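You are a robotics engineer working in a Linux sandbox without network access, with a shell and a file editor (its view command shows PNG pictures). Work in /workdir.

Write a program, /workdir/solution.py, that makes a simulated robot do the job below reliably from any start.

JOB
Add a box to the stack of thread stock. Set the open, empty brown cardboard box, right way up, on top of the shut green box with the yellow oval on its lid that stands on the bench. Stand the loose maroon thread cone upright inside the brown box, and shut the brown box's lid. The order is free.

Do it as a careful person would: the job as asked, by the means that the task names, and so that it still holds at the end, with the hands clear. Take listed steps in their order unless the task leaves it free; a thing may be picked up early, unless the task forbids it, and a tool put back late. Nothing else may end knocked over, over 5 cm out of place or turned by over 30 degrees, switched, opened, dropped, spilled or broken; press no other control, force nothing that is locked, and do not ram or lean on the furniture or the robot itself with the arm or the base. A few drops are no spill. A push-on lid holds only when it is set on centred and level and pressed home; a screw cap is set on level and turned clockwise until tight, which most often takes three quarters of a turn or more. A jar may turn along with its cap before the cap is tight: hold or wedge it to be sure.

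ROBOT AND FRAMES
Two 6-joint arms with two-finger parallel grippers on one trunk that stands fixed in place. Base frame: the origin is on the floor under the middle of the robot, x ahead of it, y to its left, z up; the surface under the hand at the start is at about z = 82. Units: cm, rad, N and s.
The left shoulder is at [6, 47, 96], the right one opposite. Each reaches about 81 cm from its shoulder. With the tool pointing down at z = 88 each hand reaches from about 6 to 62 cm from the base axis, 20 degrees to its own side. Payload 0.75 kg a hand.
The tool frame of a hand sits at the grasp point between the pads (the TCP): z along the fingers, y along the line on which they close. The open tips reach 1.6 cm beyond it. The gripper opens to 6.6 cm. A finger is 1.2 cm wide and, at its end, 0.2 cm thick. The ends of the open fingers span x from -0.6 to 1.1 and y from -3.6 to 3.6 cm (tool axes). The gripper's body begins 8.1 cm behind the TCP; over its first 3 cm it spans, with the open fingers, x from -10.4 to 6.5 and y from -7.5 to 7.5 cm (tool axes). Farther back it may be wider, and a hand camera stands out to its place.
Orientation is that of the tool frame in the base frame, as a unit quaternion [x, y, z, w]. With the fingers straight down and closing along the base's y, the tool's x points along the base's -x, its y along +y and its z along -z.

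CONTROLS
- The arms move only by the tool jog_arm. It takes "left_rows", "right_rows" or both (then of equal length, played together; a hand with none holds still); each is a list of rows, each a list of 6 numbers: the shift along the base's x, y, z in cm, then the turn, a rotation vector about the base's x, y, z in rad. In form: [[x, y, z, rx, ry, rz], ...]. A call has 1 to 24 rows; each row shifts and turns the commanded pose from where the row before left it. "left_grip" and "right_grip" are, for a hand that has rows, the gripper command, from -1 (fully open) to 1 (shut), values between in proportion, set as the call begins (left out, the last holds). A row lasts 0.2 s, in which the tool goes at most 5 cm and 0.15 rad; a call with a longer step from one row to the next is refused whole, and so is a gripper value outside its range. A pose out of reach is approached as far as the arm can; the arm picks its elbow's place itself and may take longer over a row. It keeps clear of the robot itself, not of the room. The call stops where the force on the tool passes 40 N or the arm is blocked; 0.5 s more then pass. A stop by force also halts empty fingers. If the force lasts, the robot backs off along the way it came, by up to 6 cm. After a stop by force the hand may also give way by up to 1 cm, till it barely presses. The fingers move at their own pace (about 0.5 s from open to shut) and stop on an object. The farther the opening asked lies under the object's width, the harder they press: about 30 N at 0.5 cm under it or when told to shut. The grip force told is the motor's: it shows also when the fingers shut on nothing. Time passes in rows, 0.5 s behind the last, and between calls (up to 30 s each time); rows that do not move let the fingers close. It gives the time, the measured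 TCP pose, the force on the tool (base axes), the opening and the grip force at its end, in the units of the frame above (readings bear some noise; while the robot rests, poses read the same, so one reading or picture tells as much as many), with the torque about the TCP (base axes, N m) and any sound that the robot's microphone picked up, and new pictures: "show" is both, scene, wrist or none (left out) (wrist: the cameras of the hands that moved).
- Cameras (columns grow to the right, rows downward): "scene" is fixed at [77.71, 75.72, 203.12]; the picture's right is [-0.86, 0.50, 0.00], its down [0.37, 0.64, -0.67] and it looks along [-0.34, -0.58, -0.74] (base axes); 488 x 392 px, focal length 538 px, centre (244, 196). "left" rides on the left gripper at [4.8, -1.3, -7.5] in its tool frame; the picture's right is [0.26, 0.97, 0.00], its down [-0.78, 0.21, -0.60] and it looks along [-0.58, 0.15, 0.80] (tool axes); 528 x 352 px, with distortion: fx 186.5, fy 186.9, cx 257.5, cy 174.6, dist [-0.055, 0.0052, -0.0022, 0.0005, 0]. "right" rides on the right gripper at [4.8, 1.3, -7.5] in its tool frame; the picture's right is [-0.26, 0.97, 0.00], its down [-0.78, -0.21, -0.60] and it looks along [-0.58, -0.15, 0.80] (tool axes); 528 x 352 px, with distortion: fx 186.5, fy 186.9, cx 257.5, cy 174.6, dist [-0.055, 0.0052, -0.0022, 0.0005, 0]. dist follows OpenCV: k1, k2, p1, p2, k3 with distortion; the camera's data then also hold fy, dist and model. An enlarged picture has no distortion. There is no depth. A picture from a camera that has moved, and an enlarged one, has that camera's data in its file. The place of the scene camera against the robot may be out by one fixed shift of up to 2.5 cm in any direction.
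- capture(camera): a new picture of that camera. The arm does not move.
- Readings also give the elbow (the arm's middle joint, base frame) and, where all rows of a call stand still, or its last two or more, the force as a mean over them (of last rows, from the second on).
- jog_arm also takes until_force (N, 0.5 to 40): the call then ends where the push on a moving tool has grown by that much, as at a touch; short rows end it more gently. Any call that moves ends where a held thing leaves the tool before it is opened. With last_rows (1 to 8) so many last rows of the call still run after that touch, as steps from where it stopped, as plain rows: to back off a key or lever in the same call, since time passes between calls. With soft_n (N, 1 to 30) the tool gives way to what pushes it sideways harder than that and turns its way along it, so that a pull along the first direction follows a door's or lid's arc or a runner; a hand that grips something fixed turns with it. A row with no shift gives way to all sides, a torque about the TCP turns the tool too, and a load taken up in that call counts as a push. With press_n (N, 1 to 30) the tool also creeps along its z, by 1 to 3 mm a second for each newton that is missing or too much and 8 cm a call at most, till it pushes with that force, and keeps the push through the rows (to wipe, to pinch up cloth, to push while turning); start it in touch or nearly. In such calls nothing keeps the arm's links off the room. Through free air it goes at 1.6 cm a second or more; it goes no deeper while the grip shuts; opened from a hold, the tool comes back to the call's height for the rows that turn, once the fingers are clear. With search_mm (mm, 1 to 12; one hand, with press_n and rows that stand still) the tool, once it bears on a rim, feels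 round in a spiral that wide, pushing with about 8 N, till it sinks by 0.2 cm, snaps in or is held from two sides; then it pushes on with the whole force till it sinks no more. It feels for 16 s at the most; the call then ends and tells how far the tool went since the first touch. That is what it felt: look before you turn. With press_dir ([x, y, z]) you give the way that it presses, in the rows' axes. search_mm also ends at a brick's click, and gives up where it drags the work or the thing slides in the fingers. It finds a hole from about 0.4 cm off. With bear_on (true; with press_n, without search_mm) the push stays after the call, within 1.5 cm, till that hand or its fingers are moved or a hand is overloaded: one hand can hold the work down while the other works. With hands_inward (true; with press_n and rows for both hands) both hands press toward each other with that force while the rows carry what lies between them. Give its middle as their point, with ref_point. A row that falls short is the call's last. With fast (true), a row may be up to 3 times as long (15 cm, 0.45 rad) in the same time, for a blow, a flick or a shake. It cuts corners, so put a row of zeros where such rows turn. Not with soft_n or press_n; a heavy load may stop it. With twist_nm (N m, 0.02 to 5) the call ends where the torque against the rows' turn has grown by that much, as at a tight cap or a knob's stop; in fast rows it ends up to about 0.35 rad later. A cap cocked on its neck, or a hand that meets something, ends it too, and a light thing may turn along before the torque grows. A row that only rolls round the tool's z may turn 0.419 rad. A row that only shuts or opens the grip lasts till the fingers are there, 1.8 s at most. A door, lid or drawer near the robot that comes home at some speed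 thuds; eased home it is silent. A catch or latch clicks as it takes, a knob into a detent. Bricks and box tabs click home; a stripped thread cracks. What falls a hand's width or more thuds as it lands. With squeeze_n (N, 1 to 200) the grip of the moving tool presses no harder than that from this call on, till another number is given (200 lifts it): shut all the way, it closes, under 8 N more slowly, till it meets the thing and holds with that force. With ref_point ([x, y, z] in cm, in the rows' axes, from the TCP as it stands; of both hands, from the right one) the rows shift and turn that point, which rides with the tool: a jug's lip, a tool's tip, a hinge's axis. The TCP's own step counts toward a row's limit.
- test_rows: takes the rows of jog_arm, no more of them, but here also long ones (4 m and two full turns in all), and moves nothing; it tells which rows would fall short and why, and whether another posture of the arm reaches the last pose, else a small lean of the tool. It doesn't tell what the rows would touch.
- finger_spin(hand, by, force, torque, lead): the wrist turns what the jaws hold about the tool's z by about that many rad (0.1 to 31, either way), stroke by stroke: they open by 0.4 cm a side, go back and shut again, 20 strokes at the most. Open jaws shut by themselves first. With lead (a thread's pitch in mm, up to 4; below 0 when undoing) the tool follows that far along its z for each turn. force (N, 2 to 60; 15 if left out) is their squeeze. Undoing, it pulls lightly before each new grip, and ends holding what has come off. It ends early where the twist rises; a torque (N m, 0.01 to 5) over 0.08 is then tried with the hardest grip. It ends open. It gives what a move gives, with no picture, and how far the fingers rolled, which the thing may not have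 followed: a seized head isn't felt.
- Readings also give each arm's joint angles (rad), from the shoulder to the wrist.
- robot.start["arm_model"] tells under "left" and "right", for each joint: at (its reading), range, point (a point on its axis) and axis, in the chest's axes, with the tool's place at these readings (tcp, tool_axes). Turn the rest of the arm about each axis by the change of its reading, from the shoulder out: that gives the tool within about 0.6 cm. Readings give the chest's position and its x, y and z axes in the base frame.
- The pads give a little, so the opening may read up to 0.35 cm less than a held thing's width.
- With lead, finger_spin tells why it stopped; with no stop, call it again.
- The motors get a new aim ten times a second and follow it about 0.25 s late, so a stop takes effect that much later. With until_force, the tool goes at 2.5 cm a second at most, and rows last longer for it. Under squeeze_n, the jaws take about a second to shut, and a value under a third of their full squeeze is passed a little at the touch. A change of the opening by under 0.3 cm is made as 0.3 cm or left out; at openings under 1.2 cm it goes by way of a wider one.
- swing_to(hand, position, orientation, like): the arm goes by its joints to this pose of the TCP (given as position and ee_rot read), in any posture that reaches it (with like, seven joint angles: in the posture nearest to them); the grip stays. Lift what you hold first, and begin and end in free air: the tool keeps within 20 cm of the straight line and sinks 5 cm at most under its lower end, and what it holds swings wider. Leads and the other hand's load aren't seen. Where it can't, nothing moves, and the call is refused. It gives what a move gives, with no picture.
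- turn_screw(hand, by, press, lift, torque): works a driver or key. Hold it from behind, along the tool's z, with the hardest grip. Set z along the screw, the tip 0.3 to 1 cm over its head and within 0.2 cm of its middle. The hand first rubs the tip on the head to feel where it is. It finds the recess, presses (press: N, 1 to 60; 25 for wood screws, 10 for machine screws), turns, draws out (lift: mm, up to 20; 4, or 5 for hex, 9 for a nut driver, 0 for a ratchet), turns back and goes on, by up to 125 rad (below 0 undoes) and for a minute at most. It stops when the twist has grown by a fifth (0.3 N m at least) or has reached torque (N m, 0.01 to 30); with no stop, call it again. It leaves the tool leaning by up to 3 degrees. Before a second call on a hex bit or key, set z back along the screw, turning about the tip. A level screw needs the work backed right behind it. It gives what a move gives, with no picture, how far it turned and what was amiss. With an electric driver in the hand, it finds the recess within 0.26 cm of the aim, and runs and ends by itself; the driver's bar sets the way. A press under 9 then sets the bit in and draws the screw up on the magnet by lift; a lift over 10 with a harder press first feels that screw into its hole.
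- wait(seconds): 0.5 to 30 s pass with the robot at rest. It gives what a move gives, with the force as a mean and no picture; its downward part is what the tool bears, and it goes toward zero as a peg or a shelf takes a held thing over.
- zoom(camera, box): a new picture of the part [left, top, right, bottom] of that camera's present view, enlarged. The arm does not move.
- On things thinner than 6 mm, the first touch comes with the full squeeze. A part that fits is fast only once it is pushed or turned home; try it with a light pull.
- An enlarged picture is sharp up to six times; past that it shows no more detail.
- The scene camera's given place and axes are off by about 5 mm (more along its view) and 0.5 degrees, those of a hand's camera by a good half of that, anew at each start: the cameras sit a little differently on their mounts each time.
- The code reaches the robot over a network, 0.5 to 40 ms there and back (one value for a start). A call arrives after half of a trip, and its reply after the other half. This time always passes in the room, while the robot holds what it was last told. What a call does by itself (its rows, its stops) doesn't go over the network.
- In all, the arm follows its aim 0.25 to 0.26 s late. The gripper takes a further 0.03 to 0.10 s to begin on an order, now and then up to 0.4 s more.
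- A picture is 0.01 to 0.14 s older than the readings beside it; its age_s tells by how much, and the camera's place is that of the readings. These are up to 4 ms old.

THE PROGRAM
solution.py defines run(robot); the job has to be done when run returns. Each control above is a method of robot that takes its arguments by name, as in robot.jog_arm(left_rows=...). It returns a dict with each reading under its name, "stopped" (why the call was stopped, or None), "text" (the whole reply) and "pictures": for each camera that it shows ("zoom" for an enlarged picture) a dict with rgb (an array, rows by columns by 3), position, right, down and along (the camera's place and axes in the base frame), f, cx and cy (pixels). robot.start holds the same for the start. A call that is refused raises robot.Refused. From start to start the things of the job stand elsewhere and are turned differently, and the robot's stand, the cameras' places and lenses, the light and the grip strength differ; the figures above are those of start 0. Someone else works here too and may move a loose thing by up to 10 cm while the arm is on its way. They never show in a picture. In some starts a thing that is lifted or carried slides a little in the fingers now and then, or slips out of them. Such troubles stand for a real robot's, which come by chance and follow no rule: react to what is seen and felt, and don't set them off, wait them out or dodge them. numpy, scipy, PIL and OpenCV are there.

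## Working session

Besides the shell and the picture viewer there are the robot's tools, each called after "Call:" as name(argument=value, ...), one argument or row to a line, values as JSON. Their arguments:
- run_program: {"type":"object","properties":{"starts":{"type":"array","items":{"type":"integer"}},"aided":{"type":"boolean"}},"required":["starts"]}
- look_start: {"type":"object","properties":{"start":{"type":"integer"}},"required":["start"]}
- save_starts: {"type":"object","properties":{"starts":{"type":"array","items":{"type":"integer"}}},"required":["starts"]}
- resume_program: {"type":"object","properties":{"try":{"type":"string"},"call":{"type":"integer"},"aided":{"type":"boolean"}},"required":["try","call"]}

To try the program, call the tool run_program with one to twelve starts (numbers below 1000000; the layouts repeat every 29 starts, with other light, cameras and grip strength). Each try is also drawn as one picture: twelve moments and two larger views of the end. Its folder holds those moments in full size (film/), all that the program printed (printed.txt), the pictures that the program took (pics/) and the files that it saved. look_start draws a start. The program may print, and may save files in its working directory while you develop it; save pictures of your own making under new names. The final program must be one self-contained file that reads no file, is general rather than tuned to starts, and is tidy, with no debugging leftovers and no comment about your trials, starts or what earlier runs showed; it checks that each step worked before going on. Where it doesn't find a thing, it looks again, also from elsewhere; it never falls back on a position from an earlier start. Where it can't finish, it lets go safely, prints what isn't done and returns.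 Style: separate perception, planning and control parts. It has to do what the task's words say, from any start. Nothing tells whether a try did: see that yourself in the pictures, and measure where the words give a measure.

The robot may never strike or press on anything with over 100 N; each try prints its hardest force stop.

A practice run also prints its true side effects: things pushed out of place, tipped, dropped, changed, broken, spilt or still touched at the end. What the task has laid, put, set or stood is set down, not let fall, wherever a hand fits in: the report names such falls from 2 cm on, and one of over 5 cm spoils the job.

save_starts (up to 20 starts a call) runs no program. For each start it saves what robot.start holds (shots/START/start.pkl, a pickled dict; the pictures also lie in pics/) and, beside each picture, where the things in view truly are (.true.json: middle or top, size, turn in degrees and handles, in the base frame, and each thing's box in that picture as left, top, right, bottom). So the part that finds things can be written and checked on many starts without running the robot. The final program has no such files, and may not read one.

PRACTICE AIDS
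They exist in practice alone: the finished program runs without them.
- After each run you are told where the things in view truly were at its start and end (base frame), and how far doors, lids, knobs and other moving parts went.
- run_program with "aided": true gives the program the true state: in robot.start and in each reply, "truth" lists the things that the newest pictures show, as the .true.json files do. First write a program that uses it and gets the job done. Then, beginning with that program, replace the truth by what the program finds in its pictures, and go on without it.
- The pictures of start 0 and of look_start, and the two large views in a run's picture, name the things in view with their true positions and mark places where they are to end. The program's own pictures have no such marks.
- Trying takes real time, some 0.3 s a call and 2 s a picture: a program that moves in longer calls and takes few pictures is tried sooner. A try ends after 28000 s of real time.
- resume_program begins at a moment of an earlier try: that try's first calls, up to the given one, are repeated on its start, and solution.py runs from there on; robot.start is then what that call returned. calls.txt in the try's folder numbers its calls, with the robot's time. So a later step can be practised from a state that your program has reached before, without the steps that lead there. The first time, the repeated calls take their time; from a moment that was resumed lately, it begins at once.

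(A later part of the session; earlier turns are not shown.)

```bash
cd /workdir; wc -l src/*.py; cat src/e_job.py
```

```text
  143 src/a_head.py
  407 src/b_perception.py
  111 src/bb_eyes.py
  480 src/c_planning.py
  163 src/d_control.py
  592 src/e_job.py
 1896 total


# ======================================================================================
# The job
# ======================================================================================

class Job:
    """Takes up the cone, stacks the box, stands the cone in it and shuts the lid. The cone comes
    first, as the open lid of the stacked box may overhang the place where it stands."""

    ROUNDS, REPEATS = 40, 4

    def __init__(self, robot):
        self.refused = robot.Refused
        link = Link(robot)
        self.left, self.right = Arm(link, 'left'), Arm(link, 'right')
        self.eyes = Eyes(robot, (self.left, self.right))
        self.green = self.box = self.cone = None
        self.lid = LID_OPEN
        self.loading = self.cone_hold = self.grip_opening = self.box_hold = self.box_goal = None
        self.spare_reach = 1.2
        self.cone_inside = False
        self.tries = Counter()

    # ---- getting about

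    def obstacles(self, cone=True, box=True):
        blocks = [BENCH]
        if self.green is not None:
            blocks.append(solid_block(self.green, GREEN))
        if box and self.box is not None and self.box_hold is None:
            blocks += brown_blocks(self.box, self.lid)
        if cone and self.cone is not None and self.cone_hold is None:
            blocks.append(solid_block(self.cone, np.array([2.0, 2.0, CONE_HEIGHT])))
        return blocks

    def travel(self, arm, goal, detours=(), tolerance=0.3):
        balls, pace = hand_balls(arm.side, arm.opening), Arm.FREE
        if arm is self.left and self.cone_hold is not None:
            balls, pace = np.vstack([balls, cone_balls(self.cone_hold)]), Arm.CARRY
        other = self.right if arm is self.left else self.left
        blocks = self.obstacles() + other.reach.blocks(other.tool)
        arm.follow(route(arm.reach, arm.aim, goal, balls, blocks, detours), pace, tolerance)

    def park(self, arm):
        sights = [thing([0, y, z]) for thing in (self.green, self.box) if thing is not None
                  for y in (-10, 0, 10) for z in (5, 20)]
        sights = sights or [[x, y, BENCH_Z + 8] for x in (35, 55) for y in (-25, -5, 15)]
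        goal = parking_pose(arm.reach, self.eyes.wide.origin, sights)
        if norm(goal.p - arm.aim.p) > 1:
            self.travel(arm, goal, tolerance=1.5)

    # ---- finding the boxes

    def search_by_hand(self, shape, spots, levels, turn):
        """Look for a box round some spots with the hands' cameras."""
        for x, y in spots:
            arm = self.left if y > 5 and self.cone_hold is None else self.right
            spot = np.array([x, y, BENCH_Z])
            for pose in viewing_poses(arm.reach, spot, [heading(spot - arm.reach.shoulder)]):
                self.travel(arm, pose, tolerance=1)
                view = self.eyes.wrist(arm)
                fit = max((self.eyes.sweep(view, shape, self.eyes.expect(arm, standing(x, y, z, 270), 2), 20, turn)
                           for z in levels), key=merit)
                found = self.eyes.unskew(arm, fit) if fit.score > 0.55 and fit.seen > 70 else None
                self.park(arm)
                if found is not None:
                    return found
        return None

    def search(self, name, shape, spots, levels, turn):
        pose = (self.eyes.search_scene(shape, spots, levels, turn)
                or self.search_by_hand(shape, spots, levels, turn))
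        if pose is None:
            raise Setback(f'the {name} box is not to be seen')
        return pose

    def survey(self):
        """Find both boxes without knowing anything about their places."""
        for arm in (self.left, self.right):
            self.park(arm)
        green = self.search('green', green_shape(), [(48, 5), (48, -30), (48, 40)], [BENCH_Z], 90)
        x, y = green.p[:2]
        box = self.search('brown', brown_shape(self.lid), [(x + 5, y - 28), (x + 5, y + 28)], [BENCH_Z], 180)
        self.green, self.box = green.levelled(BENCH_Z), box.levelled(BENCH_Z)

    def align_scene(self):
        """Use the left hand's sight of the green box to take out the scene camera's sideways error."""
        arm = self.left
        for pose in viewing_poses(arm.reach, self.green.p, [heading(self.green.p - arm.reach.shoulder)]):
            self.travel(arm, pose, tolerance=1)
            fit = self.eyes.track(self.eyes.wrist(arm), green_shape(), self.eyes.expect(arm, self.green, 2))
            if fit is not None and fit.score > 0.55:
                error = 0.8 * (self.green.p - self.eyes.unskew(arm, fit).p) * [1, 1, 0]
                self.eyes.correct_scene(error)
                self.green, self.box = self.green.shifted(-error), self.box.shifted(-error)
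        self.choose_loading()

    def choose_loading(self):
        """Plan the filling of the box, each time with more reach to spare."""
        self.loading = plan_loading(self.left.reach, self.green, self.spare_reach)
        self.spare_reach += 1.5

    def on_top(self, pose):
        return pose.p[2] > BENCH_Z + GREEN[2] / 2

    def grounded(self, pose):
        """A pose of the brown box, put on the level of the bench or of the green box's top."""
        return pose.levelled(BENCH_Z + self.on_top(pose) * GREEN[2])

    def look_at_green(self, view):
        view.hide_box(self.box, BROWN, self.green.p)
        fit = self.eyes.track(view, green_shape(), self.eyes.expect(None, self.green, 0.7), 11, 24)
        if fit is not None:
            self.green = fit.pose.levelled(BENCH_Z)

    def refresh(self):
        """Bring the places of both boxes and the angle of the lid up to date."""
        self.box = self.grounded(self.box)
        self.look_at_green(self.eyes.scene(self.green([0, 0, 7]), 24))
        view = self.eyes.scene(self.box([0, 0, 7]), 27)
        if not self.on_top(self.box):
            view.hide_box(self.green, GREEN, self.box.p)
        shape, just_set = brown_shape(self.lid), self.on_top(self.box) and not self.cone_inside
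        fit = self.eyes.track(view, shape, self.eyes.expect(None, self.box, 0.5 if just_set else 1.2), 12, 42)
        if fit is None:
            self.box = self.grounded(self.search('brown', shape, [self.box.p[:2], self.green.p[:2] + [5, -28]],
                                                 [BENCH_Z, BENCH_Z + GREEN[2]], 180))
        else:
            self.box, self.lid = self.grounded(fit.pose), lid_angle(view, fit.pose, self.lid)

    def see_box(self, arm, place, radius=0, turn=0, lid=False):
        """Measure the standing brown box with a hand's camera, given how far off it may well be
        and how far at the most, and its lid if asked. Tells whether it was seen."""
        view = self.eyes.wrist(arm, self.cone_hold if arm is self.left else None)
        fit = self.eyes.track(view, brown_shape(self.lid), self.eyes.expect(arm, self.box, place), radius, turn)
        if fit is None or fit.pose.tilt > 14:
            return False
        if lid:
            self.lid = lid_angle(view, fit.pose, self.lid)
        self.box = self.eyes.unskew(arm, fit)
        return True

    def stands_within(self, place, across, along, turn):
        """Whether the brown box stands on the green one, this close to a place."""
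        off = stack_pose(self.green, place).inverse() @ self.box
        return self.on_top(self.box) and abs(off.p[0]) < across and abs(off.p[1]) < along and abs(off.yaw) < turn

    # ---- the cone

    @property
    def spare_spot(self):
        """A place on the bench beside the green box, clear of the lid of the stacked box."""
        return self.green.p + [-3, 28, 0]

    def find_cone(self):
        """Look for the loose cone where it was last, and then from several sides beside the green box."""
        arm, centre = self.left, self.green.p + [0, 22, 0]
        spots = [(centre + shift, azimuth) for shift, azimuth in (
            ([0, 0, 0], 0), ([0, 0, 0], -60), ([0, 20, 0], -20), ([15, 0, 0], -30), ([-8, -12, 0], -50))]
        if self.cone is not None:
            spots.insert(0, (np.r_[self.cone.p[:2], BENCH_Z], heading(self.cone.p - arm.reach.shoulder)))
        for spot, azimuth in spots:
            for pose in viewing_poses(arm.reach, spot, [azimuth]):
                self.travel(arm, pose, tolerance=1)
                view = self.eyes.wrist(arm)
                view.hide_box(self.green, GREEN, spot)
                cone = self.eyes.loose_cone(arm, view, spot, 22)
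                if cone is not None:
                    return cone
        raise Setback('the cone is not to be seen')

    def see_cone(self, radius):
        """Measure the loose cone from close by; gives how far it has shifted, or None if that is much."""
        arm, before = self.left, self.cone
        seen = self.eyes.loose_cone(arm, self.eyes.wrist(arm), np.r_[middle(before)[:2], BENCH_Z], radius, before)
        if seen is None:
            raise Setback('the cone is no longer where it was')
        self.cone, shift = seen, middle(seen) - middle(before)
        return shift if norm(shift[:2]) < 1.5 and seen.R[:, 2] @ before.R[:, 2] > 0.97 else None

    def take_cone(self):
        """Close in on the cone with the left hand, looking again on the way, and lift it."""
        arm = self.left
        arm.grip(FULL_OPEN)
        self.cone = self.find_cone()

        def planned():
            return plan_cone_grasp(arm.reach, self.cone, self.loading, self.spare_spot, self.obstacles(cone=False))

        self.travel(arm, arm.reach.drawn_in(planned().backed(10).raised(4)), tolerance=1)
        self.see_cone(12)
        for _ in range(4):
            grasp = planned()
            self.travel(arm, grasp.backed(6).raised(1))
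            shift = self.see_cone(12)
            if shift is not None:
                break
        else:
            raise Setback('the cone does not stay in its place')
        grasp = grasp.shifted(shift)
        arm.creep([grasp.backed(4.5), grasp.backed(1.5)])
        self.grip_cone(grasp)
        arm.creep([arm.aim.raised(3)])
        self.check_cone()

    def grip_cone(self, grasp):
        """Bring the narrow fingertips right onto the cone's axis, and shut them."""
        arm = self.left
        for _ in range(5):
            shift = self.see_cone(4)
            if shift is None or norm(shift) > 1.5:
                raise Setback('the cone is not between the fingers')
            grasp = grasp.shifted(shift)
            miss = grasp(TIP) - arm.tool(TIP)
            if (np.abs(miss @ grasp.R) < [0.2, 0.5, 0.4]).all():
                break
            arm.creep([grasp], 0.9)
        arm.grip(0, squeeze_n=18)
        if not self.gripping():
            raise Setback('the fingers missed the cone')
        seen, meant = arm.tool.inverse() @ self.cone, cone_hold(self.loading.lean)
        self.cone_hold = Pose(seen.p, turn_between(meant.R[:, 2], seen.R[:, 2]) @ meant.R)
        self.grip_opening = arm.opening

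    def gripping(self):
        return 1.2 < self.left.opening < 4.8

    def check_cone(self):
        """Follow the cone as it slides in the fingers; their opening tells how high up they hold it."""
        if not self.gripping():
            raise Setback('the cone is not in the fingers')
        sunk = height_of_width(self.left.opening) - self.cone_hold.inverse()(TIP)[2]
        self.cone_hold = self.cone_hold @ Pose(-sunk * UP)

    def cone_slipping(self):
        opening = self.left.opening
        return opening > self.grip_opening + 0.04 or height_of_width(opening) > GRIP_HEIGHT + 1.3

    def needs_regrip(self):
        """Whether the cone sits in the fingers unfit for the box, or has slid so that it may slip out."""
        slant = (self.cone_hold.inverse() @ cone_hold(self.loading.lean)).tilt
        return slant > 15 or (self.tries['stand_cone'] < 5 and (slant > 4.5 or self.cone_slipping()))

    def release_cone(self, goal, beyond, opening):
        arm = self.left
        arm.set_down(goal, beyond)
        arm.ease_off()
        arm.grip(opening)
        self.cone, self.cone_hold = arm.tool @ self.cone_hold, None

    def stand_cone(self):
        """Stand the held cone on the bench, to be taken anew; right below, if it is slipping."""
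        arm = self.left
        cone = arm.tool @ self.cone_hold
        if not (self.cone_slipping() and cone.tilt < 12 and cone.p[2] < BENCH_Z + 6):
            tool, _ = plan_standing(arm.reach, arm.aim, self.cone_hold, self.spare_spot, self.obstacles())
            cone = tool @ self.cone_hold
            self.travel(arm, tool.raised(5))
        self.check_cone()
        self.release_cone(cone.levelled(BENCH_Z) @ self.cone_hold.inverse(), 2.0, FULL_OPEN)
        arm.creep([arm.aim.backed(4).raised(1), arm.aim.backed(8).raised(4)])

    def hold_cone_aside(self):
        spot = self.spare_spot + 4 * UP
        pose = standing(*spot, heading(spot - self.left.reach.shoulder)) @ self.cone_hold.inverse()
        if norm(pose.p - self.left.aim.p) > 3:
            self.travel(self.left, pose, tolerance=1.5)

    def plan_entry(self, doubt=0.0):
        """The hand's way into the brown box, in the box's frame. The box may be so much nearer than it seems."""
        reach = self.left.reach
        for nearer in (0.0, doubt, 2 * doubt):
            box = self.box.shifted(-nearer * reach.outward(self.box.p))
            path = entry_path(reach, box, self.lid, self.cone_hold)
            if path is not None:
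                return [box.inverse() @ pose for pose in path]
        self.choose_loading()
        raise Setback('the inside of the box is out of reach')

    def put_cone(self):
        """Bring the cone in past the open lid, stand it in the box, and see that it stands."""
        arm = self.left
        above = self.box @ self.plan_entry(0.8)[0]
        door = doorstep(arm.reach, self.box, above)
        self.travel(arm, door, around_lid(self.box, arm.aim, above))
        if not self.see_box(arm, 1.2, 11, 24):
            arm.follow([arm.reach.leaned_out(door.turned(about('z', 25), door.p).raised(2))], Arm.CARRY)
            if not self.see_box(arm, 1.2, 11, 24):
                raise Setback('the box is not in front of the cone')
        path = self.plan_entry(0.8)
        try:
            arm.follow([self.box @ path[0]], Arm.CARRY)
            self.check_cone()
            self.see_box(arm, 0.6)
            path = self.plan_entry()
            arm.follow([self.box @ path[0]], Arm.FINE)
            arm.creep([self.box @ pose for pose in path[1:3]])
            self.see_box(arm, 0.4)
            arm.creep([self.box @ pose for pose in path[3:-1]])
            self.release_cone(self.box @ path[-1], 1.0, CONE_RELEASE_OPENING)
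        except Setback:
            self.note_losses()
            raise
        finally:
            self.leave_box([self.box @ pose for pose in path[::-1]])
        self.cone_inside = self.look_inside(presume=True)

    def leave_box(self, way_out):
        """Take the left hand out of the box. The joints' friction alone can stop a stretched arm,
        so a stop is no reason to stay inside."""
        arm = self.left
        for _ in range(3):
            with suppress(Bump):
                arm.creep([pose for pose in way_out if pose.p[2] > arm.aim.p[2] + 1], 1.4)
                break
        arm.follow([doorstep(arm.reach, self.box, way_out[-1])], Arm.CARRY, 1)

    def over_box(self, cone):
        return cone is not None and (np.abs(self.box.inverse()(cone.p)[:2]) < BROWN[:2]).all()

    def look_inside(self, presume=False):
        """Whether the cone stands in the brown box; as presumed, if it is not seen from any side."""
        spot = self.box([*self.box.inverse()(self.cone.p)[:2], WALL])
        arms, visited, fallen = (self.left, self.right), [], False
        options = [(share - 0.1 * (arm is self.right), arm, pose) for arm in arms
                   for share, pose in lookouts(arm.reach, self.box, self.lid, spot, self.obstacles())]
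        for _, arm, pose in sorted(options, key=lambda option: -option[0]):
            if len(visited) < 3 and all(norm(pose(CAMERA) - eye) > 6 for eye in visited):
                visited.append(pose(CAMERA))
                self.park(self.right if arm is self.left else self.left)
                arm.grip(FULL_OPEN)
                self.travel(arm, pose, around_lid(self.box, arm.aim, pose), 1)
                local = self.box.inverse()(spot)
                self.see_box(arm, 1.0)
                spot = self.box(local)
                seen = self.eyes.cone_in_box(arm, self.box, self.lid, spot)
                if self.over_box(seen):
                    if seen.tilt < 45:
                        return True
                    fallen = True
        if fallen:
            raise Impasse('the cone has fallen over inside the box')
        self.cone = None
        return presume

    # ---- the box

    def loading_pose(self):
        return stack_pose(self.green, self.loading.place)

    def take_box(self):
        """Close in on the brown box with the right hand, looking again on the way, and pinch a wall."""
        arm = self.right
        arm.grip(FULL_OPEN)
        for _ in range(4):
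            grasp, goal = plan_transfer(arm.reach, self.box, self.lid, self.green, self.loading_pose())
            expected = self.box @ grasp
            self.travel(arm, pinch_viewpoint(arm.reach, expected, self.obstacles()), tolerance=1)
            if not self.see_box(arm, 1.5, 12, 42):
                raise Setback('the brown box is not in front of the hand')
            if steps_between(expected, self.box @ grasp, 3.5, 0.25) > 1:
                continue
            expected = self.box @ grasp
            self.travel(arm, pinch_standoff(arm.reach, expected))
            if self.see_box(arm, 0.6, 12, 42) and steps_between(expected, self.box @ grasp, 2, 0.12) == 1:
                break
        else:
            raise Setback('the brown box does not stay in its place')
        arm.grip(PINCH_OPENING)
        pinch = self.box @ grasp
        arm.follow([arm.reach.drawn_in(pinch.raised(5.5), Reach.UTMOST)], Arm.FINE)
        arm.creep([pinch.raised(4), pinch.raised(1)])
        arm.creep([pinch], 0.6)
        self.pinch_box(goal)

    def pinch_box(self, goal):
        arm = self.right
        arm.grip(0)
        if not self.pinching():
            raise Setback('the fingers missed the wall of the box')
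        self.box_hold, self.box_goal = arm.tool.inverse() @ self.box, goal

    def pinching(self):
        return 0.08 < self.right.opening < 1.0

    def see_stack(self):
        """Measure in the scene camera the brown box, held over the green box or standing on it."""
        arm, held = self.right, self.box_hold is not None
        if held:
            self.box = arm.tool @ self.box_hold
        belief = Belief(self.box, 1.0, 1, 0.6, 4, arm.tool.p) if held else self.eyes.expect(None, self.box, 1.5)
        view = self.eyes.scene(self.box([0, 0, 3]), 25)
        fit = self.eyes.track(view, brown_shape(self.lid), belief)
        if fit is not None:
            self.box = fit.pose if held else self.grounded(fit.pose)
        if held:
            self.box_hold = arm.tool.inverse() @ self.box
        self.look_at_green(view)
        self.box_goal = self.loading_pose()

    def put_box(self):
        """Carry the box to its goal and set it down; on the green box, again if it stands amiss."""
        arm, on_top = self.right, self.on_top(self.box_goal)

        def end():
            return self.box_goal @ self.box_hold.inverse()

        arm.follow(carry_waypoints(arm.reach, arm.aim, end()), Arm.CARRY, 0.5)
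        if on_top:
            self.see_stack()
            arm.follow([end().raised(CARRY_GAP)], Arm.FINE)
        for tries_left in (2, 1, 0):
            self.release_box(end(), 2.5)
            if on_top:
                self.see_stack()
            if not (on_top and tries_left) or self.stands_within(self.loading.place, 0.7, 1.0, 4):
                break
            self.pinch_box(self.box_goal)
            arm.creep([arm.aim.raised(2.0)])
            arm.follow([end().raised(2.0)], Arm.FINE)
        arm.creep([arm.aim.raised(6)])
        self.park(arm)

    def release_box(self, goal, beyond):
        arm = self.right
        if not self.pinching():
            raise Setback('the box is not in the fingers')
        arm.set_down(goal, beyond)
        arm.ease_off()
        box = self.grounded(arm.tool @ self.box_hold)
        arm.grip(PINCH_OPENING)
        self.box, self.box_hold = box, None

    def lower_box(self):
        """Set the held box down where it is."""
        arm = self.right
        box = arm.tool @ self.box_hold
        over_green = (np.abs(self.green.inverse()(box.p)[:2]) < GREEN[:2]).all()
        self.release_box(arm.aim.raised(BENCH_Z + over_green * GREEN[2] - box.p[2]), 2.5)

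    def square_up(self):
        """Push the shut box toward the middle of the green box, along or across it."""
        off = stack_pose(self.green).inverse() @ self.box
        axis = int(-off.p[1] > abs(off.p[0]))
        wall = np.sign(off.p[axis]) * np.eye(3)[axis]
        slack = 0.5 * (self.tries['square_up'] - 1)
        goal = stack_pose(self.green, (off.p * (1 - np.abs(wall)) - slack * wall)[:2])
        plans = {arm: plan_push(arm.reach, self.box, goal, wall, self.obstacles(box=False))
                 for arm in (self.left, self.right)}
        arm = min(plans, key=lambda arm: plans[arm][1])
        standoff, touch, end = plans[arm][0]
        arm.grip(FULL_OPEN)
        self.travel(arm, standoff, tolerance=0.5)
        arm.follow([touch.shifted(self.box.R @ wall * 2.5)], Arm.FINE)
        arm.creep([touch, end], 0.7)
        self.box = goal
        arm.follow([standoff], Arm.CARRY, 1)
        self.park(arm)

    # ---- the lid

    def face_front(self):
        """Bring the right hand before the box's front wall, and measure the box from there."""
        arm = self.right
        arm.grip(FULL_OPEN)
        self.travel(arm, backstop_pose(self.box).shifted(self.box.R @ [7, 0, 4]), tolerance=0.5)
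        if not self.see_box(arm, 1.2, 6, 18):
            raise Setback('the front of the box is not to be seen')

    def shut_lid(self):
        """Sweep the lid over with the left hand and press it home, while the right steadies the box."""
        arm, helper = self.left, self.right
        arm.grip(0)
        poses = plan_lid_sweep(arm.reach, self.box, self.lid)
        behind = poses[0].shifted(self.box.R @ [-3, 0, 1])
        self.travel(arm, behind, around_lid(self.box, arm.aim, behind))
        top = self.box.p[2] + HINGE[2]
        self.face_front()
        backstop = backstop_pose(self.box)
        helper.follow([backstop.shifted(self.box.R @ [2, 0, 0])], Arm.FINE)
        helper.creep([backstop], 0.7)
        arm.creep(poses, 2.0)
        arm.set_down(poses[-1].raised(top + 0.5 - poses[-1](TIP)[2]), 2.0, Arm.GENTLE)
        self.lid = 0.0
        arm.creep([arm.aim.raised(5)], 2.5)
        helper.follow([backstop.shifted(self.box.R @ [7, 0, 4])], Arm.CARRY, 1)
        self.park(arm)
        self.see_box(helper, 0.6, lid=True)
        self.park(helper)

    # ---- the whole

    def undone(self):
        stacked = self.box is not None and self.box_hold is None and self.stands_within((0, 0), 2.5, 4.5, 20)
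        return [task for task, done in (('the brown box is not squarely on the green box', stacked),
                                        ('the cone does not stand in the brown box', self.cone_inside),
                                        ('the lid is not shut', self.lid < LID_AJAR)) if not done]

    def next_step(self):
        """The next thing that is to be done, or None."""
        if self.box is None:
            return self.survey
        if self.loading is None:
            return self.align_scene
        if self.box_hold is not None:
            return self.put_box
        if self.cone_hold is None and not self.cone_inside:
            self.cone_inside = self.over_box(self.cone) and self.look_inside()
            if not self.cone_inside:
                return self.take_cone
        if self.cone_hold is not None:
            if not self.needs_regrip():
                self.hold_cone_aside()
                self.check_cone()
            if self.needs_regrip():
                return self.stand_cone
        else:
            self.park(self.left)
        self.park(self.right)
        self.refresh()
        if not self.cone_inside:
            return self.put_cone if self.stands_within(self.loading.place, 1.8, 2.2, 12) else self.take_box
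        if self.lid >= LID_AJAR and self.tries['shut_lid'] < 3:
            return self.shut_lid
        off = stack_pose(self.green).inverse()(self.box.p)
        if self.on_top(self.box) and max(abs(off[0]), -off[1]) > 1.5 and self.tries['square_up'] < 4:
            return self.square_up
        return None

    def note_losses(self):
        """Take note of what has left the fingers, and of where it did so."""
        if self.box_hold is not None and not self.pinching():
            self.box, self.box_hold = self.grounded(self.right.tool @ self.box_hold), None
        if self.cone_hold is not None and not self.gripping():
            self.cone, self.cone_hold = Pose([*(self.left.tool @ self.cone_hold).p[:2], BENCH_Z]), None

    def recover(self):
        """Make sure of what the hands hold, and take empty hands out of the way."""
        self.note_losses()
        hands = (self.left, self.cone_hold, FULL_OPEN), (self.right, self.box_hold, PINCH_OPENING)
        for arm, hold, opening in hands:
            if hold is None:
                arm.grip(opening)
                if arm.aim.p[2] < BENCH_Z + 26:
                    arm.creep([arm.aim.raised(6)], 2.0)
                self.park(arm)

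    def let_go(self):
        """Set down what the hands still hold, and take them clear."""
        for _ in range(3):
            try:
                self.note_losses()
                if self.box_hold is not None:
                    self.lower_box()
                if self.cone_hold is not None:
                    self.stand_cone()
                self.recover()
                return
            except (Setback, self.refused) as setback:
                print(f'Setback while letting go: {setback}')

    def work(self):
        """Go from step to step; tells whether that came to its proper end."""
        troubled = False
        for _ in range(self.ROUNDS):
            try:
                if troubled:
                    self.recover()
                troubled = False
                step = self.next_step()
                if step is None:
                    return True
                self.tries[step.__name__] += 1
                step()
            except (Setback, self.refused) as setback:
                print(f'Setback: {setback}')
                self.tries[str(setback)] += 1
                troubled = True
                if isinstance(setback, Impasse) or self.tries[str(setback)] >= self.REPEATS:
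                    break
        return False

    def run(self):
        if not self.work():
            self.let_go()
        undone = self.undone()
        print(f'Not done: {"; ".join(undone)}.' if undone else 'Done.')


def run(robot):
    Job(robot).run()
```

```bash
cd /workdir; cat src/c_planning.py
```

```text
# ======================================================================================
# Planning
# ======================================================================================

Block = namedtuple('Block', 'pose half')
Transfer = namedtuple('Transfer', 'grasp goal')
Loading = namedtuple('Loading', 'place lean')

# Places on the green box, ever nearer to the left arm, where the brown box may stand to be filled.
LOADING_PLACES = ((0.0, -2.3), (0.0, -4.5), (0.0, -6.5), (-1.3, -7.5))
PINCH_HEIGHTS = (7.3, 8.3)
PINCH_OPENING = 4.2
CONE_RELEASE_OPENING = 4.5
CARRY_GAP = 4.5
ENTRY_RISE = 11.5
PLUMB_RISE = 3.0


def tool_rotation(azimuth, lean):
    """Fingers that lean from straight down toward an azimuth, the camera on the low side."""
    return about('z', azimuth) @ about('y', 180 - lean)


def blend(a, b, share):
    return Pose(a.p + share * (b.p - a.p), from_rotvec(share * to_rotvec(b.R @ a.R.T)) @ a.R)


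def steps_between(a, b, length, radians):
    return int(np.ceil(max(norm(b.p - a.p) / length, norm(to_rotvec(b.R @ a.R.T)) / radians, 1e-3)))


def hand_balls(side, opening):
    """The hand as balls in the tool frame: rows of x, y, z and radius."""
    cuts = np.vstack([np.linspace(a, b, 3, endpoint=False) for a, b in zip(FINGER[:-1], FINGER[1:])])
    balls = [(x, sign * (opening / 2 + y - 0.2), z, 0.2) for sign in (-1, 1)
             for z, x0, x1, y in cuts for x in (x0 + 0.2, x1 - 0.2)]
    balls += [(x, y, -9.35, 1.5) for y in np.linspace(-6.3, 6.3, 7) for x in (-0.6, 1.3)]
    balls += [(x, y, z, 2.0) for y in (-0.8, 0.8) for x, z in ((-7.5, -13.5), (-9.5, -12.6))]
    camera_y = -1.3 if side == 'left' else 1.3
    balls += [(5.4, camera_y, -8.3, 1.4), (3.5, camera_y, -9.0, 0.6), (-0.7, 0, -12.5, 3.0),
              (-5, 0, -13.5, 1.5), (0, 0, -16.5, 3.5), (0, 0, -20, 3.8)]
    return np.array(balls)


def cone_balls(hold):
    return np.array([[*hold([0, 0, z]), radius] for z, radius in ((1.6, 2.5), (4.5, 2.1), (7.0, 1.8))])


def brown_blocks(box, lid):
    """The walls of the brown box, and last its lid and the lid's flap."""
    x, y, z = BROWN - [WALL / 2, WALL / 2, 0]
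    blocks = [Block(box @ Pose([sign * x, 0, z / 2]), [WALL / 2, BROWN[1], z / 2]) for sign in (-1, 1)]
    blocks += [Block(box @ Pose([0, sign * y, z / 2]), [BROWN[0], WALL / 2, z / 2]) for sign in (-1, 1)]
    flap = box @ lid_frame(lid)
    return blocks + [Block(flap @ Pose([LID_LENGTH / 2, 0, 0]), [6.1, 10.1, 0.2]),
                     Block(flap @ Pose([LID_LENGTH - 0.4, 0, -0.8]), [0.3, 9.8, 0.8])]


def solid_block(pose, size):
    return Block(pose @ Pose([0, 0, size[2] / 2]), size * [1, 1, 0.5])


BENCH = Block(Pose([0, 0, BENCH_Z - 5]), [200, 200, 5])


def gap(centres, radii, blocks):
    """The least distance between some balls and some blocks."""
    least = np.inf
    for pose, half in blocks:
        out = np.abs((centres - pose.p) @ pose.R) - half
        least = min(least, (norm(np.maximum(out, 0)) + np.minimum(out.max(1), 0) - radii).min())
    return least


class Reach:
    """What one arm can reach, and the room that it takes up."""

    EASY, LIMIT, UTMOST = 52.0, 57.0, 58.2      # from shoulder to wrist

    def __init__(self, side, start):
        model = start['arm_model'][side]
        chest = Pose(start['chest position'], np.array(start['chest axes'], float).T)
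        self.side = side
        self.shoulder, elbow, wrist = chest(model['point'])[[1, 3, 5]]
        self.upper, self.fore = norm(elbow - self.shoulder), norm(wrist - elbow)
        self.hand = norm(chest(model['tcp']) - wrist)

    def wrist(self, tool):
        return tool.p - self.hand * tool.R[:, 2]

    def stretch(self, tool):
        return norm(self.wrist(tool) - self.shoulder)

    def outward(self, point):
        return unit((point - self.shoulder) * [1, 1, 0])

    def elbow(self, wrist):
        line = wrist - self.shoulder
        length = np.clip(norm(line), 5.0, self.upper + self.fore - 0.1)
        rise = np.arcsin(unit(line)[2]) + np.arccos(
            (self.upper ** 2 + length ** 2 - self.fore ** 2) / (2 * self.upper * length))
        return self.shoulder + self.upper * (np.cos(rise) * self.outward(wrist) + np.sin(rise) * UP)

    def strain(self, tool):
        """0 for an easy pose; over 1 where the arm is stretched or a joint is near its end."""
        wrist = self.wrist(tool)
        forearm = unit(wrist - self.elbow(wrist))
        out = self.outward(wrist)
        level = np.array([-out[1], out[0], 0.0])
        bend_axis = unit(np.cross(forearm, tool.R[:, 2]))
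        bend, twist, roll = np.arccos(np.clip(
            [forearm @ tool.R[:, 2], level @ bend_axis, bend_axis @ tool.R[:, 1]], -1, 1))
        stretch = norm(wrist - self.shoulder)
        return max(0.0, (stretch - self.EASY) / (self.LIMIT - self.EASY), (26 - stretch) / 6,
                   (bend - 1.95) / 0.2, (0.5 - bend) / 0.25, (twist - 1.5) / 0.5, (roll - 2.5) / 0.35,
                   (0.3 - out[0]) / 0.5)

    def drawn_in(self, tool, limit=LIMIT):
        """The pose, shifted level toward the shoulder as far as the reach demands."""
        line = self.wrist(tool) - self.shoulder
        excess = np.hypot(line[0], line[1]) - np.sqrt(max(limit ** 2 - line[2] ** 2, 100.0))
        return tool.shifted(-max(excess, 0.0) * self.outward(self.wrist(tool)))

    def leaned_out(self, tool, limit=LIMIT):
        """The pose, turned about its grasp point as far as the reach demands."""
        axis = unit(np.cross(tool.R[:, 2], tool.p - self.shoulder))
        for angle in np.radians(np.arange(0, 41)):
            pose = Pose(tool.p, from_rotvec(angle * axis) @ tool.R)
            if self.stretch(pose) <= limit:
                break
        return pose

    def balls(self, tool, carried):
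        """Centres and radii of the given balls on the tool, and of the arm."""
        wrist = self.wrist(tool)
        elbow = self.elbow(wrist)
        arm = np.vstack([np.linspace(wrist, elbow, 11)[1:], np.linspace(elbow, self.shoulder, 7)])
        return np.vstack([tool(carried[:, :3]), arm]), np.r_[carried[:, 3], np.full(len(arm), 3.2)]

    def clearance(self, tools, carried, blocks):
        centres, radii = zip(*(self.balls(tool, carried) for tool in tools))
        return gap(np.vstack(centres), np.concatenate(radii), blocks)

    def blocks(self, tool):
        """The hand, with room for a load, and the forearm, as obstacles for the other arm."""
        wrist = self.wrist(tool)
        forearm = wrist - self.elbow(wrist)
        return [Block(tool @ Pose([-2, 0, -14.5]), [9, 7.5, 7]), Block(tool @ Pose([0, 0, -2]), [3, 5.5, 5.5]),
                Block(Pose(wrist - forearm / 2, turn_between(UP, unit(forearm))), [4, 4, self.fore / 2 + 4])]

    def facing_out(self, azimuth, distance, z, lean=0.0):
        spot = self.shoulder * [1, 1, 0] + about('z', azimuth) @ [distance, 0, z]
        return Pose(spot, tool_rotation(azimuth, lean))


def route(reach, start, goal, carried, blocks, detours=()):
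    """Waypoints to the goal: straight, over the top or by a detour, whichever keeps clearest."""
    def lifted(pose, z):
        return reach.drawn_in(pose.raised(max(z - pose.p[2], 0)), reach.LIMIT - 1)

    def cost(waypoints):
        total = len(waypoints)
        for a, b in zip([start] + waypoints, waypoints):
            count = steps_between(a, b, 2.0, 0.12)
            for share in np.arange(1, count + 1) / count:
                tool = reach.drawn_in(blend(a, b, share), reach.UTMOST)
                room = reach.clearance([tool], carried, blocks)
                total += 0.3 + max(4 - room, 0) ** 3 + 20 * max(reach.strain(tool) - 1, 0)
        return total

    home = reach.facing_out(heading(goal.p - reach.shoulder), 26, BENCH_Z + 31, 15)
    options = [[goal]] + [list(detour) + [goal] for detour in detours]
    for z in BENCH_Z + np.array([19, 27, 33, 39]):
        options += [[lifted(start, z), goal], [lifted(goal, z), goal],
                    [lifted(start, z), lifted(goal, z), goal],
                    [lifted(start, z), home, lifted(goal, z), goal]]
    return min(options, key=cost)


def viewing_poses(reach, spot, azimuths):
    """Poses high over the bench from which the hand's camera takes in the place round a spot."""
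    poses = []
    for azimuth in azimuths:
        place = spot * [1, 1, 0] + about('z', azimuth) @ [-13, 0, BENCH_Z + 30]
        poses.append(reach.drawn_in(Pose(place, tool_rotation(azimuth, 18)), reach.EASY + 2))
    return [pose for pose in poses if reach.strain(pose) < 1]


def pinch_viewpoint(reach, pinch, blocks):
    """A pose above and behind a pinch from which the whole box is seen."""
    azimuth = heading(np.cross(pinch.R[:, 1], UP))
    place = pinch.p + about('z', azimuth) @ [-9, 0, 13]
    balls = hand_balls(reach.side, FULL_OPEN)
    for _ in range(8):
        pose = reach.drawn_in(Pose(place, tool_rotation(azimuth, 28)), reach.LIMIT - 1)
        if reach.clearance([pose], balls, blocks) > 3.5:
            break
        place = place + 1.5 * UP
    return pose


def pinch_standoff(reach, pinch):
    """A pose just short of a pinch, with the camera still clear of the box's rim."""
    slant = pinch.R[:, 2] * [1, 1, 0]
    return reach.drawn_in(pinch.raised(6.5).shifted(-unit(slant) * max(16 * norm(slant) - 6.5, 0)), reach.UTMOST)


def parking_pose(reach, eye, sights):
    """A resting pose in which the arm hides least of the given points from the eye."""
    outward = 1 if reach.side == 'left' else -1
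    lines = np.vstack([np.linspace(point, eye, 40) for point in sights])

    def merit(tool):
        centres, radii = reach.balls(tool, hand_balls(reach.side, FULL_OPEN))
        return min((norm(centres[:, None] - lines) - radii[:, None]).min(), 6.0)

    return max((reach.facing_out(outward * azimuth, distance, BENCH_Z + 30)
                for azimuth in (0, 15, 30) for distance in (24, 19)), key=merit)


def stack_pose(green, place=(0.0, 0.0)):
    """Where the brown box goes: in line with the green box, its hinge toward the left arm."""
    yaw = 270 + wrap(green.yaw - 270, 180)
    return standing(*green.p[:2], green.p[2] + GREEN[2], yaw) @ Pose([*place, 0])


def wall_grasps(side, lid):
    """Pinches on the brown box's walls that clear its lid, each with its drawback."""
    options = []
    for lean, z in itertools.product(range(-10, 61, 5), PINCH_HEIGHTS):
        shallow = 0.6 * (z - PINCH_HEIGHTS[0])
        for end, x in itertools.product((-1, 1), (-2.7, -2.0, -1.3, -0.6, 0.8)):
            spot = [x, end * (BROWN[1] - WALL / 2), z]
            options.append((Pose(spot, tool_rotation(180, lean)), shallow + 0.12 * abs(x + 0.7)))
        for azimuth, y in itertools.product((-90, 90), (-3, 0, 3)):
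            spot = [BROWN[0] - WALL / 2, y, z]
            options.append((Pose(spot, tool_rotation(azimuth, lean)), shallow + 0.1 * abs(y)))
    balls = hand_balls(side, PINCH_OPENING)
    blocks = brown_blocks(Pose([0, 0, 0]), lid)
    grasps = []
    for grasp, drawback in options:
        centres = grasp(balls[:, :3])
        lid_room, wall_room = (gap(centres, balls[:, 3], part) for part in (blocks[4:], blocks[:4]))
        if lid_room > 1.5 and wall_room > 0.35:
            grasps.append((grasp, drawback + 0.2 * max(3.5 - lid_room, 0) + 0.5 * max(1.5 - wall_room, 0)))
    return grasps


def plan_transfer(reach, box, lid, green, goal):
    """How to pinch the brown box and where to take it: to the goal on the green box or, if no single
    grasp reaches both places, first to a handier place on the bench."""
    grasps = wall_grasps(reach.side, lid)
    drawbacks = np.array([drawback for _, drawback in grasps])
    balls = hand_balls(reach.side, PINCH_OPENING)
    blocks = [solid_block(green, GREEN)]

    def costs(pose):
        values = []
        for grasp, _ in grasps:
            tool = pose @ grasp
            strain = max(reach.strain(tool), reach.strain(tool.raised(CARRY_GAP - 1)))
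            room = reach.clearance([tool], balls, blocks) if strain < 1.5 else 0.0
            values.append(strain ** 2 + 30 * max(strain - 1, 0) + 3 * max(2 - room, 0) ** 2)
        return np.array(values)

    here, there = costs(box) + drawbacks, costs(goal)
    best = np.argmin(here + there)
    plans = [((here + there)[best], Transfer(grasps[best][0], goal))]
    if plans[0][0] > 2.5:
        for x, y, yaw in itertools.product((0, 4), (-24, -29), range(160, 281, 20)):
            rest = standing(green.p[0] + x, green.p[1] + y, BENCH_Z, yaw)
            between = costs(rest)
            best = np.argmin(here + between)
            total = 2.0 + (here + between)[best] + (between + drawbacks + there).min()
            plans.append((total, Transfer(grasps[best][0], rest)))
    return min(plans, key=lambda plan: plan[0])[1]


def carry_waypoints(reach, start, end):
    """Tool poses that lift a load, draw it toward the arm if it goes high, and take it over the end."""
    over = end.raised(max(start.p[2] + 2.5 - end.p[2], CARRY_GAP))
    top = start.raised(over.p[2] - start.p[2])
    if top.p[2] - start.p[2] > 8:
        top = reach.drawn_in(top.raised(2).shifted(-3 * reach.outward(top.p)), reach.LIMIT - 3)
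    return [start.raised(2.5), reach.drawn_in(top), over]


def cone_hold(lean, height=GRIP_HEIGHT):
    """The cone in the tool frame when the fingertips, with this lean, meet its axis at this height.
    As the cone tapers, only the tips touch it."""
    R = tool_rotation(0, lean)
    return Pose(height * UP - R @ TIP, R).inverse()


def room_inside(reach, tool, balls, blocks):
    """The room that the hand has in the brown box. The face of the lid may be leaned on a little,
    as the hinge gives way."""
    centres = tool(balls[:, :3])
    hard, soft = gap(centres, balls[:, 3], blocks[:4] + blocks[5:]), gap(centres, balls[:, 3], blocks[4:5])
    return min(hard, 0.8 + 0.6 * soft) - 1.5 * max(reach.strain(tool) - 0.9, 0) + 2 * min(hard - 0.3, 0)


def roomiest(reach, tool, balls, blocks, turn, rises=(0,)):
    """The pose with most room, also when raised, of those nudged by about a cm on the level and
    by about so many degrees."""
    def nudged(v):
        return Pose(tool.p + np.r_[v[:2], 0], from_rotvec(np.radians(turn) * v[2:]) @ tool.R)

    def cost(v):
        poses = [nudged(v).raised(rise) for rise in rises]
        room = min(room_inside(reach, pose, balls, blocks) for pose in poses)
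        return -min(room, 2.5) + 10 * max(reach.strain(poses[-1]) - 1, 0) + 0.15 * v @ v + 0.3 * (v @ v) ** 2

    v = np.zeros(5)
    for size in (0.7, 0.3):
        simplex = v + np.vstack([np.zeros(5), size * np.eye(5)])
        v = minimize(cost, v, method='Nelder-Mead', options={'initial_simplex': simplex, 'maxfev': 200}).x
    return nudged(v)


def loaded_hand(side, hold):
    return np.vstack([hand_balls(side, CONE_RELEASE_OPENING), cone_balls(hold)])


def best_spot(reach, box, lid, hold):
    """The tool pose with most room in which the held cone stands in the box, and that room."""
    balls, blocks = loaded_hand(reach.side, hold), brown_blocks(box, lid)
    tools = [box @ standing(x, y, WALL, turn) @ hold.inverse()
             for x, y, turn in itertools.product((0.5, 1.2, 1.9, 2.6), (-3, -1.5, 0), range(10, 71, 10))]
    rooms = [room_inside(reach, tool, balls, blocks) if reach.strain(tool) < 1.6 else -9 for tool in tools]
    return tools[np.argmax(rooms)], max(rooms)


def plan_loading(reach, green, doubt):
    """Where the box is to stand on the green box while it is filled, and how to lean the hand that
    holds the cone. A place near the middle is best, as long as it leaves the hand room, even if
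    the green box is so much farther off than it seems."""
    def merit(loading):
        box = stack_pose(green, loading.place).shifted(doubt * reach.outward(green.p))
        room = best_spot(reach, box, LID_OPEN, cone_hold(loading.lean))[1]
        return min(room, 0.9) - 0.05 * norm(loading.place) + 0.15 * loading.place[0]

    return max(map(Loading._make, itertools.product(LOADING_PLACES, range(10, 36, 5))), key=merit)


def entry_path(reach, box, lid, hold):
    """Tool poses from above the box down to where the held cone stands in it; None if out of reach.
    The last stretch is plumb, so that the opened fingers can go back along it past the cone."""
    balls, blocks = loaded_hand(reach.side, hold), brown_blocks(box, lid)
    bottom = roomiest(reach, best_spot(reach, box, lid, hold)[0], balls, blocks, 2.5, (0, PLUMB_RISE))
    poses = [bottom, bottom.raised(PLUMB_RISE)]
    for _ in range(5):
        poses.append(roomiest(reach, poses[-1].raised((ENTRY_RISE - PLUMB_RISE) / 5), balls, blocks, 4.0))
    fits = all(reach.stretch(pose) < Reach.UTMOST and room_inside(reach, pose, balls, blocks) > -1 for pose in poses)
    return poses[::-1] if fits else None


def doorstep(reach, box, above):
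    """A pose just outside the box's near end, from which the hand comes in past the lid."""
    x, _, z = box.inverse()(above.p)
    return reach.leaned_out(Pose(box([x + 1, -BROWN[1] - 7, z + 1]), above.R))


def around_lid(box, start, goal):
    """Detours that lead round the near end of the open lid."""
    corners = [[(-15, -21, 20)], [(-15, -21, 20), (-3, -21, 20)], [(-7, -21, 20)], [(-5, -20, 24), (-15, -19, 22)]]
    return [[Pose(box(corner), blend(start, goal, (k + 1) / (len(way) + 1)).R) for k, corner in enumerate(way)]
            for way in corners]


def awkwardness(reach, tools, balls, blocks):
    """The cost of passing through some poses: for straining the arm and for coming close to things."""
    strain = max(reach.strain(tool) for tool in tools)
    room = reach.clearance(tools, balls, blocks)
    return strain ** 2 + 30 * max(strain - 1, 0) + max(3 - room, 0) ** 2 + 30 * max(0.8 - room, 0)


def plan_standing(reach, start, hold, spot, blocks):
    """The tool pose that stands the held cone on a spot, when coming from the start; and its cost."""
    balls = hand_balls(reach.side, FULL_OPEN)

    def cost(tool):
        way = [blend(start.raised(8), tool.raised(8), share) for share in (0.25, 0.5, 0.75, 1)]
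        return (awkwardness(reach, way + [tool, tool.backed(7)], balls, blocks)
                + 0.3 * norm(to_rotvec(tool.R @ start.R.T)))

    tool = min((standing(*spot, yaw) @ hold.inverse() for yaw in range(0, 360, 15)), key=cost)
    return tool, cost(tool)


def plan_cone_grasp(reach, cone, loading, spot, blocks):
    """A tool pose on the cone: if it stands, as the loading asks; if it lies, such that it can be
    stood up on the spot."""
    balls = hand_balls(reach.side, FULL_OPEN)
    if cone.tilt < 45:
        foot, ahead = cone(GRIP_HEIGHT * UP) - GRIP_HEIGHT * UP, heading(cone.p - reach.shoulder)
        options = [(standing(*foot, ahead + turn) @ cone_hold(loading.lean + change).inverse(),
                    abs(turn) / 100 + drawback)
                   for change, drawback in ((0, 0), (7, 3), (-7, 6)) for turn in range(-90, 91, 10)]
    else:
        cone = lying(*middle(cone)[:2], middle(cone)[2] - 1.9, heading(cone.R[:, 2]))
        grasps = [cone_hold(lean, 3.8).inverse().shifted([0.3, 0, 0]) @ Pose([0, 0, 0], about('z', roll))
                  for lean in range(30, 101, 10) for roll in (0, 180)]
        options = [(cone @ grasp, plan_standing(reach, cone @ grasp, grasp.inverse(), spot, blocks)[1])
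                   for grasp in grasps]
        balls = balls[balls[:, 2] < -2.5]

    def cost(option):
        tool, drawback = option
        return drawback + awkwardness(reach, [tool, tool.backed(3), tool.backed(7), tool.raised(5)], balls, blocks)

    return min(options, key=cost)[0]


def lookouts(reach, box, lid, spot, blocks):
    """Poses from which a hand's camera looks into the brown box, each with the share that it
    sees of a cone standing on the spot."""
    shape, balls = brown_shape(lid), hand_balls(reach.side, FULL_OPEN)
    cone = box.inverse()(spot) + np.linspace(0.5, CONE_HEIGHT, 12)[:, None, None] * UP + 2 * circle(6)
    ahead = heading(spot - reach.shoulder)
    options = []
    for turn, lean, gaze, distance in itertools.product(range(-60, 61, 15), range(0, 41, 8), (4, 16), (19, 23, 27)):
        R = tool_rotation(ahead + turn, lean)
        eye = spot + 5 * UP - distance * R @ about('y', -gaze)[:, 2]
        tool = Pose(eye - R @ CAMERA, R)
        if reach.strain(tool) < 1 and reach.clearance([tool], balls, blocks) > 2.5:
            share = shape.visible(cone.reshape(-1, 3), box.inverse()(eye)).mean()
            options.append((share - 0.01 * distance + 0.004 * (lean + gaze), tool))
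    return options


def plan_push(reach, box, goal, wall, blocks):
    """The tool poses in which the open fingertips stand off, touch, and have pushed to its goal,
    a wall of the brown box that is given by its outward normal; and their cost."""
    balls = hand_balls(reach.side, FULL_OPEN)

    def poses(lean):
        R = tool_rotation(heading(-wall), lean)
        touch = Pose(wall * BROWN + 4.5 * UP - R @ TIP, R)
        return box @ touch.shifted(6 * wall + 3 * UP), box @ touch, goal @ touch

    def cost(lean):
        return awkwardness(reach, poses(lean), balls, blocks) + abs(lean - 50) / 40

    lean = min(range(35, 76, 5), key=cost)
    return poses(lean), cost(lean)


def backstop_pose(box):
    """Open fingertips against the box's front wall, which keep it from tipping under the lid."""
    R = box.R @ tool_rotation(180, 60)
    return Pose(box([BROWN[0] + 0.1, -2, 7.0]) - 1.6 * R[:, 2], R)


def plan_lid_sweep(reach, box, lid):
    """Poses of the shut fingers whose tips push the lid over from behind, down to the rim.
    The tips slide toward the hinge on the way, so that their drag holds the box down."""
    body = hand_balls(reach.side, 0.0)
    body = body[body[:, 2] < -2]
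    angles = np.r_[np.arange(lid + 22, 14, -9.0), 12.0]

    def poses(y, turn, last_lean):
        tools = []
        for angle in angles:
            R = box.R @ tool_rotation(turn, np.interp(angle, [30, 100], [last_lean, 62]))
            tip = (box @ lid_frame(angle))([np.interp(angle, [20, 50, 115], [9.5, 8.3, 9.8]), y, 0.5])
            tools.append(Pose(tip - 1.6 * R[:, 2], R))
        return tools

    def cost(option):
        tools = poses(*option)
        strain = max(reach.strain(tool) for tool in tools)
        room = min(reach.clearance([tool], body, brown_blocks(box, min(angle, lid)))
                   for tool, angle in zip(tools[::3], angles[::3]))
        y, turn, last_lean = option
        return (strain ** 2 + 30 * max(strain - 1, 0) + max(1.2 - room, 0) * 5
                + abs(y) / 10 + abs(turn) / 60 + abs(last_lean - 40) / 40)

    return poses(*min(itertools.product((-1, -3), (0, 15, 30), (40, 47, 54, 60)), key=cost))
```

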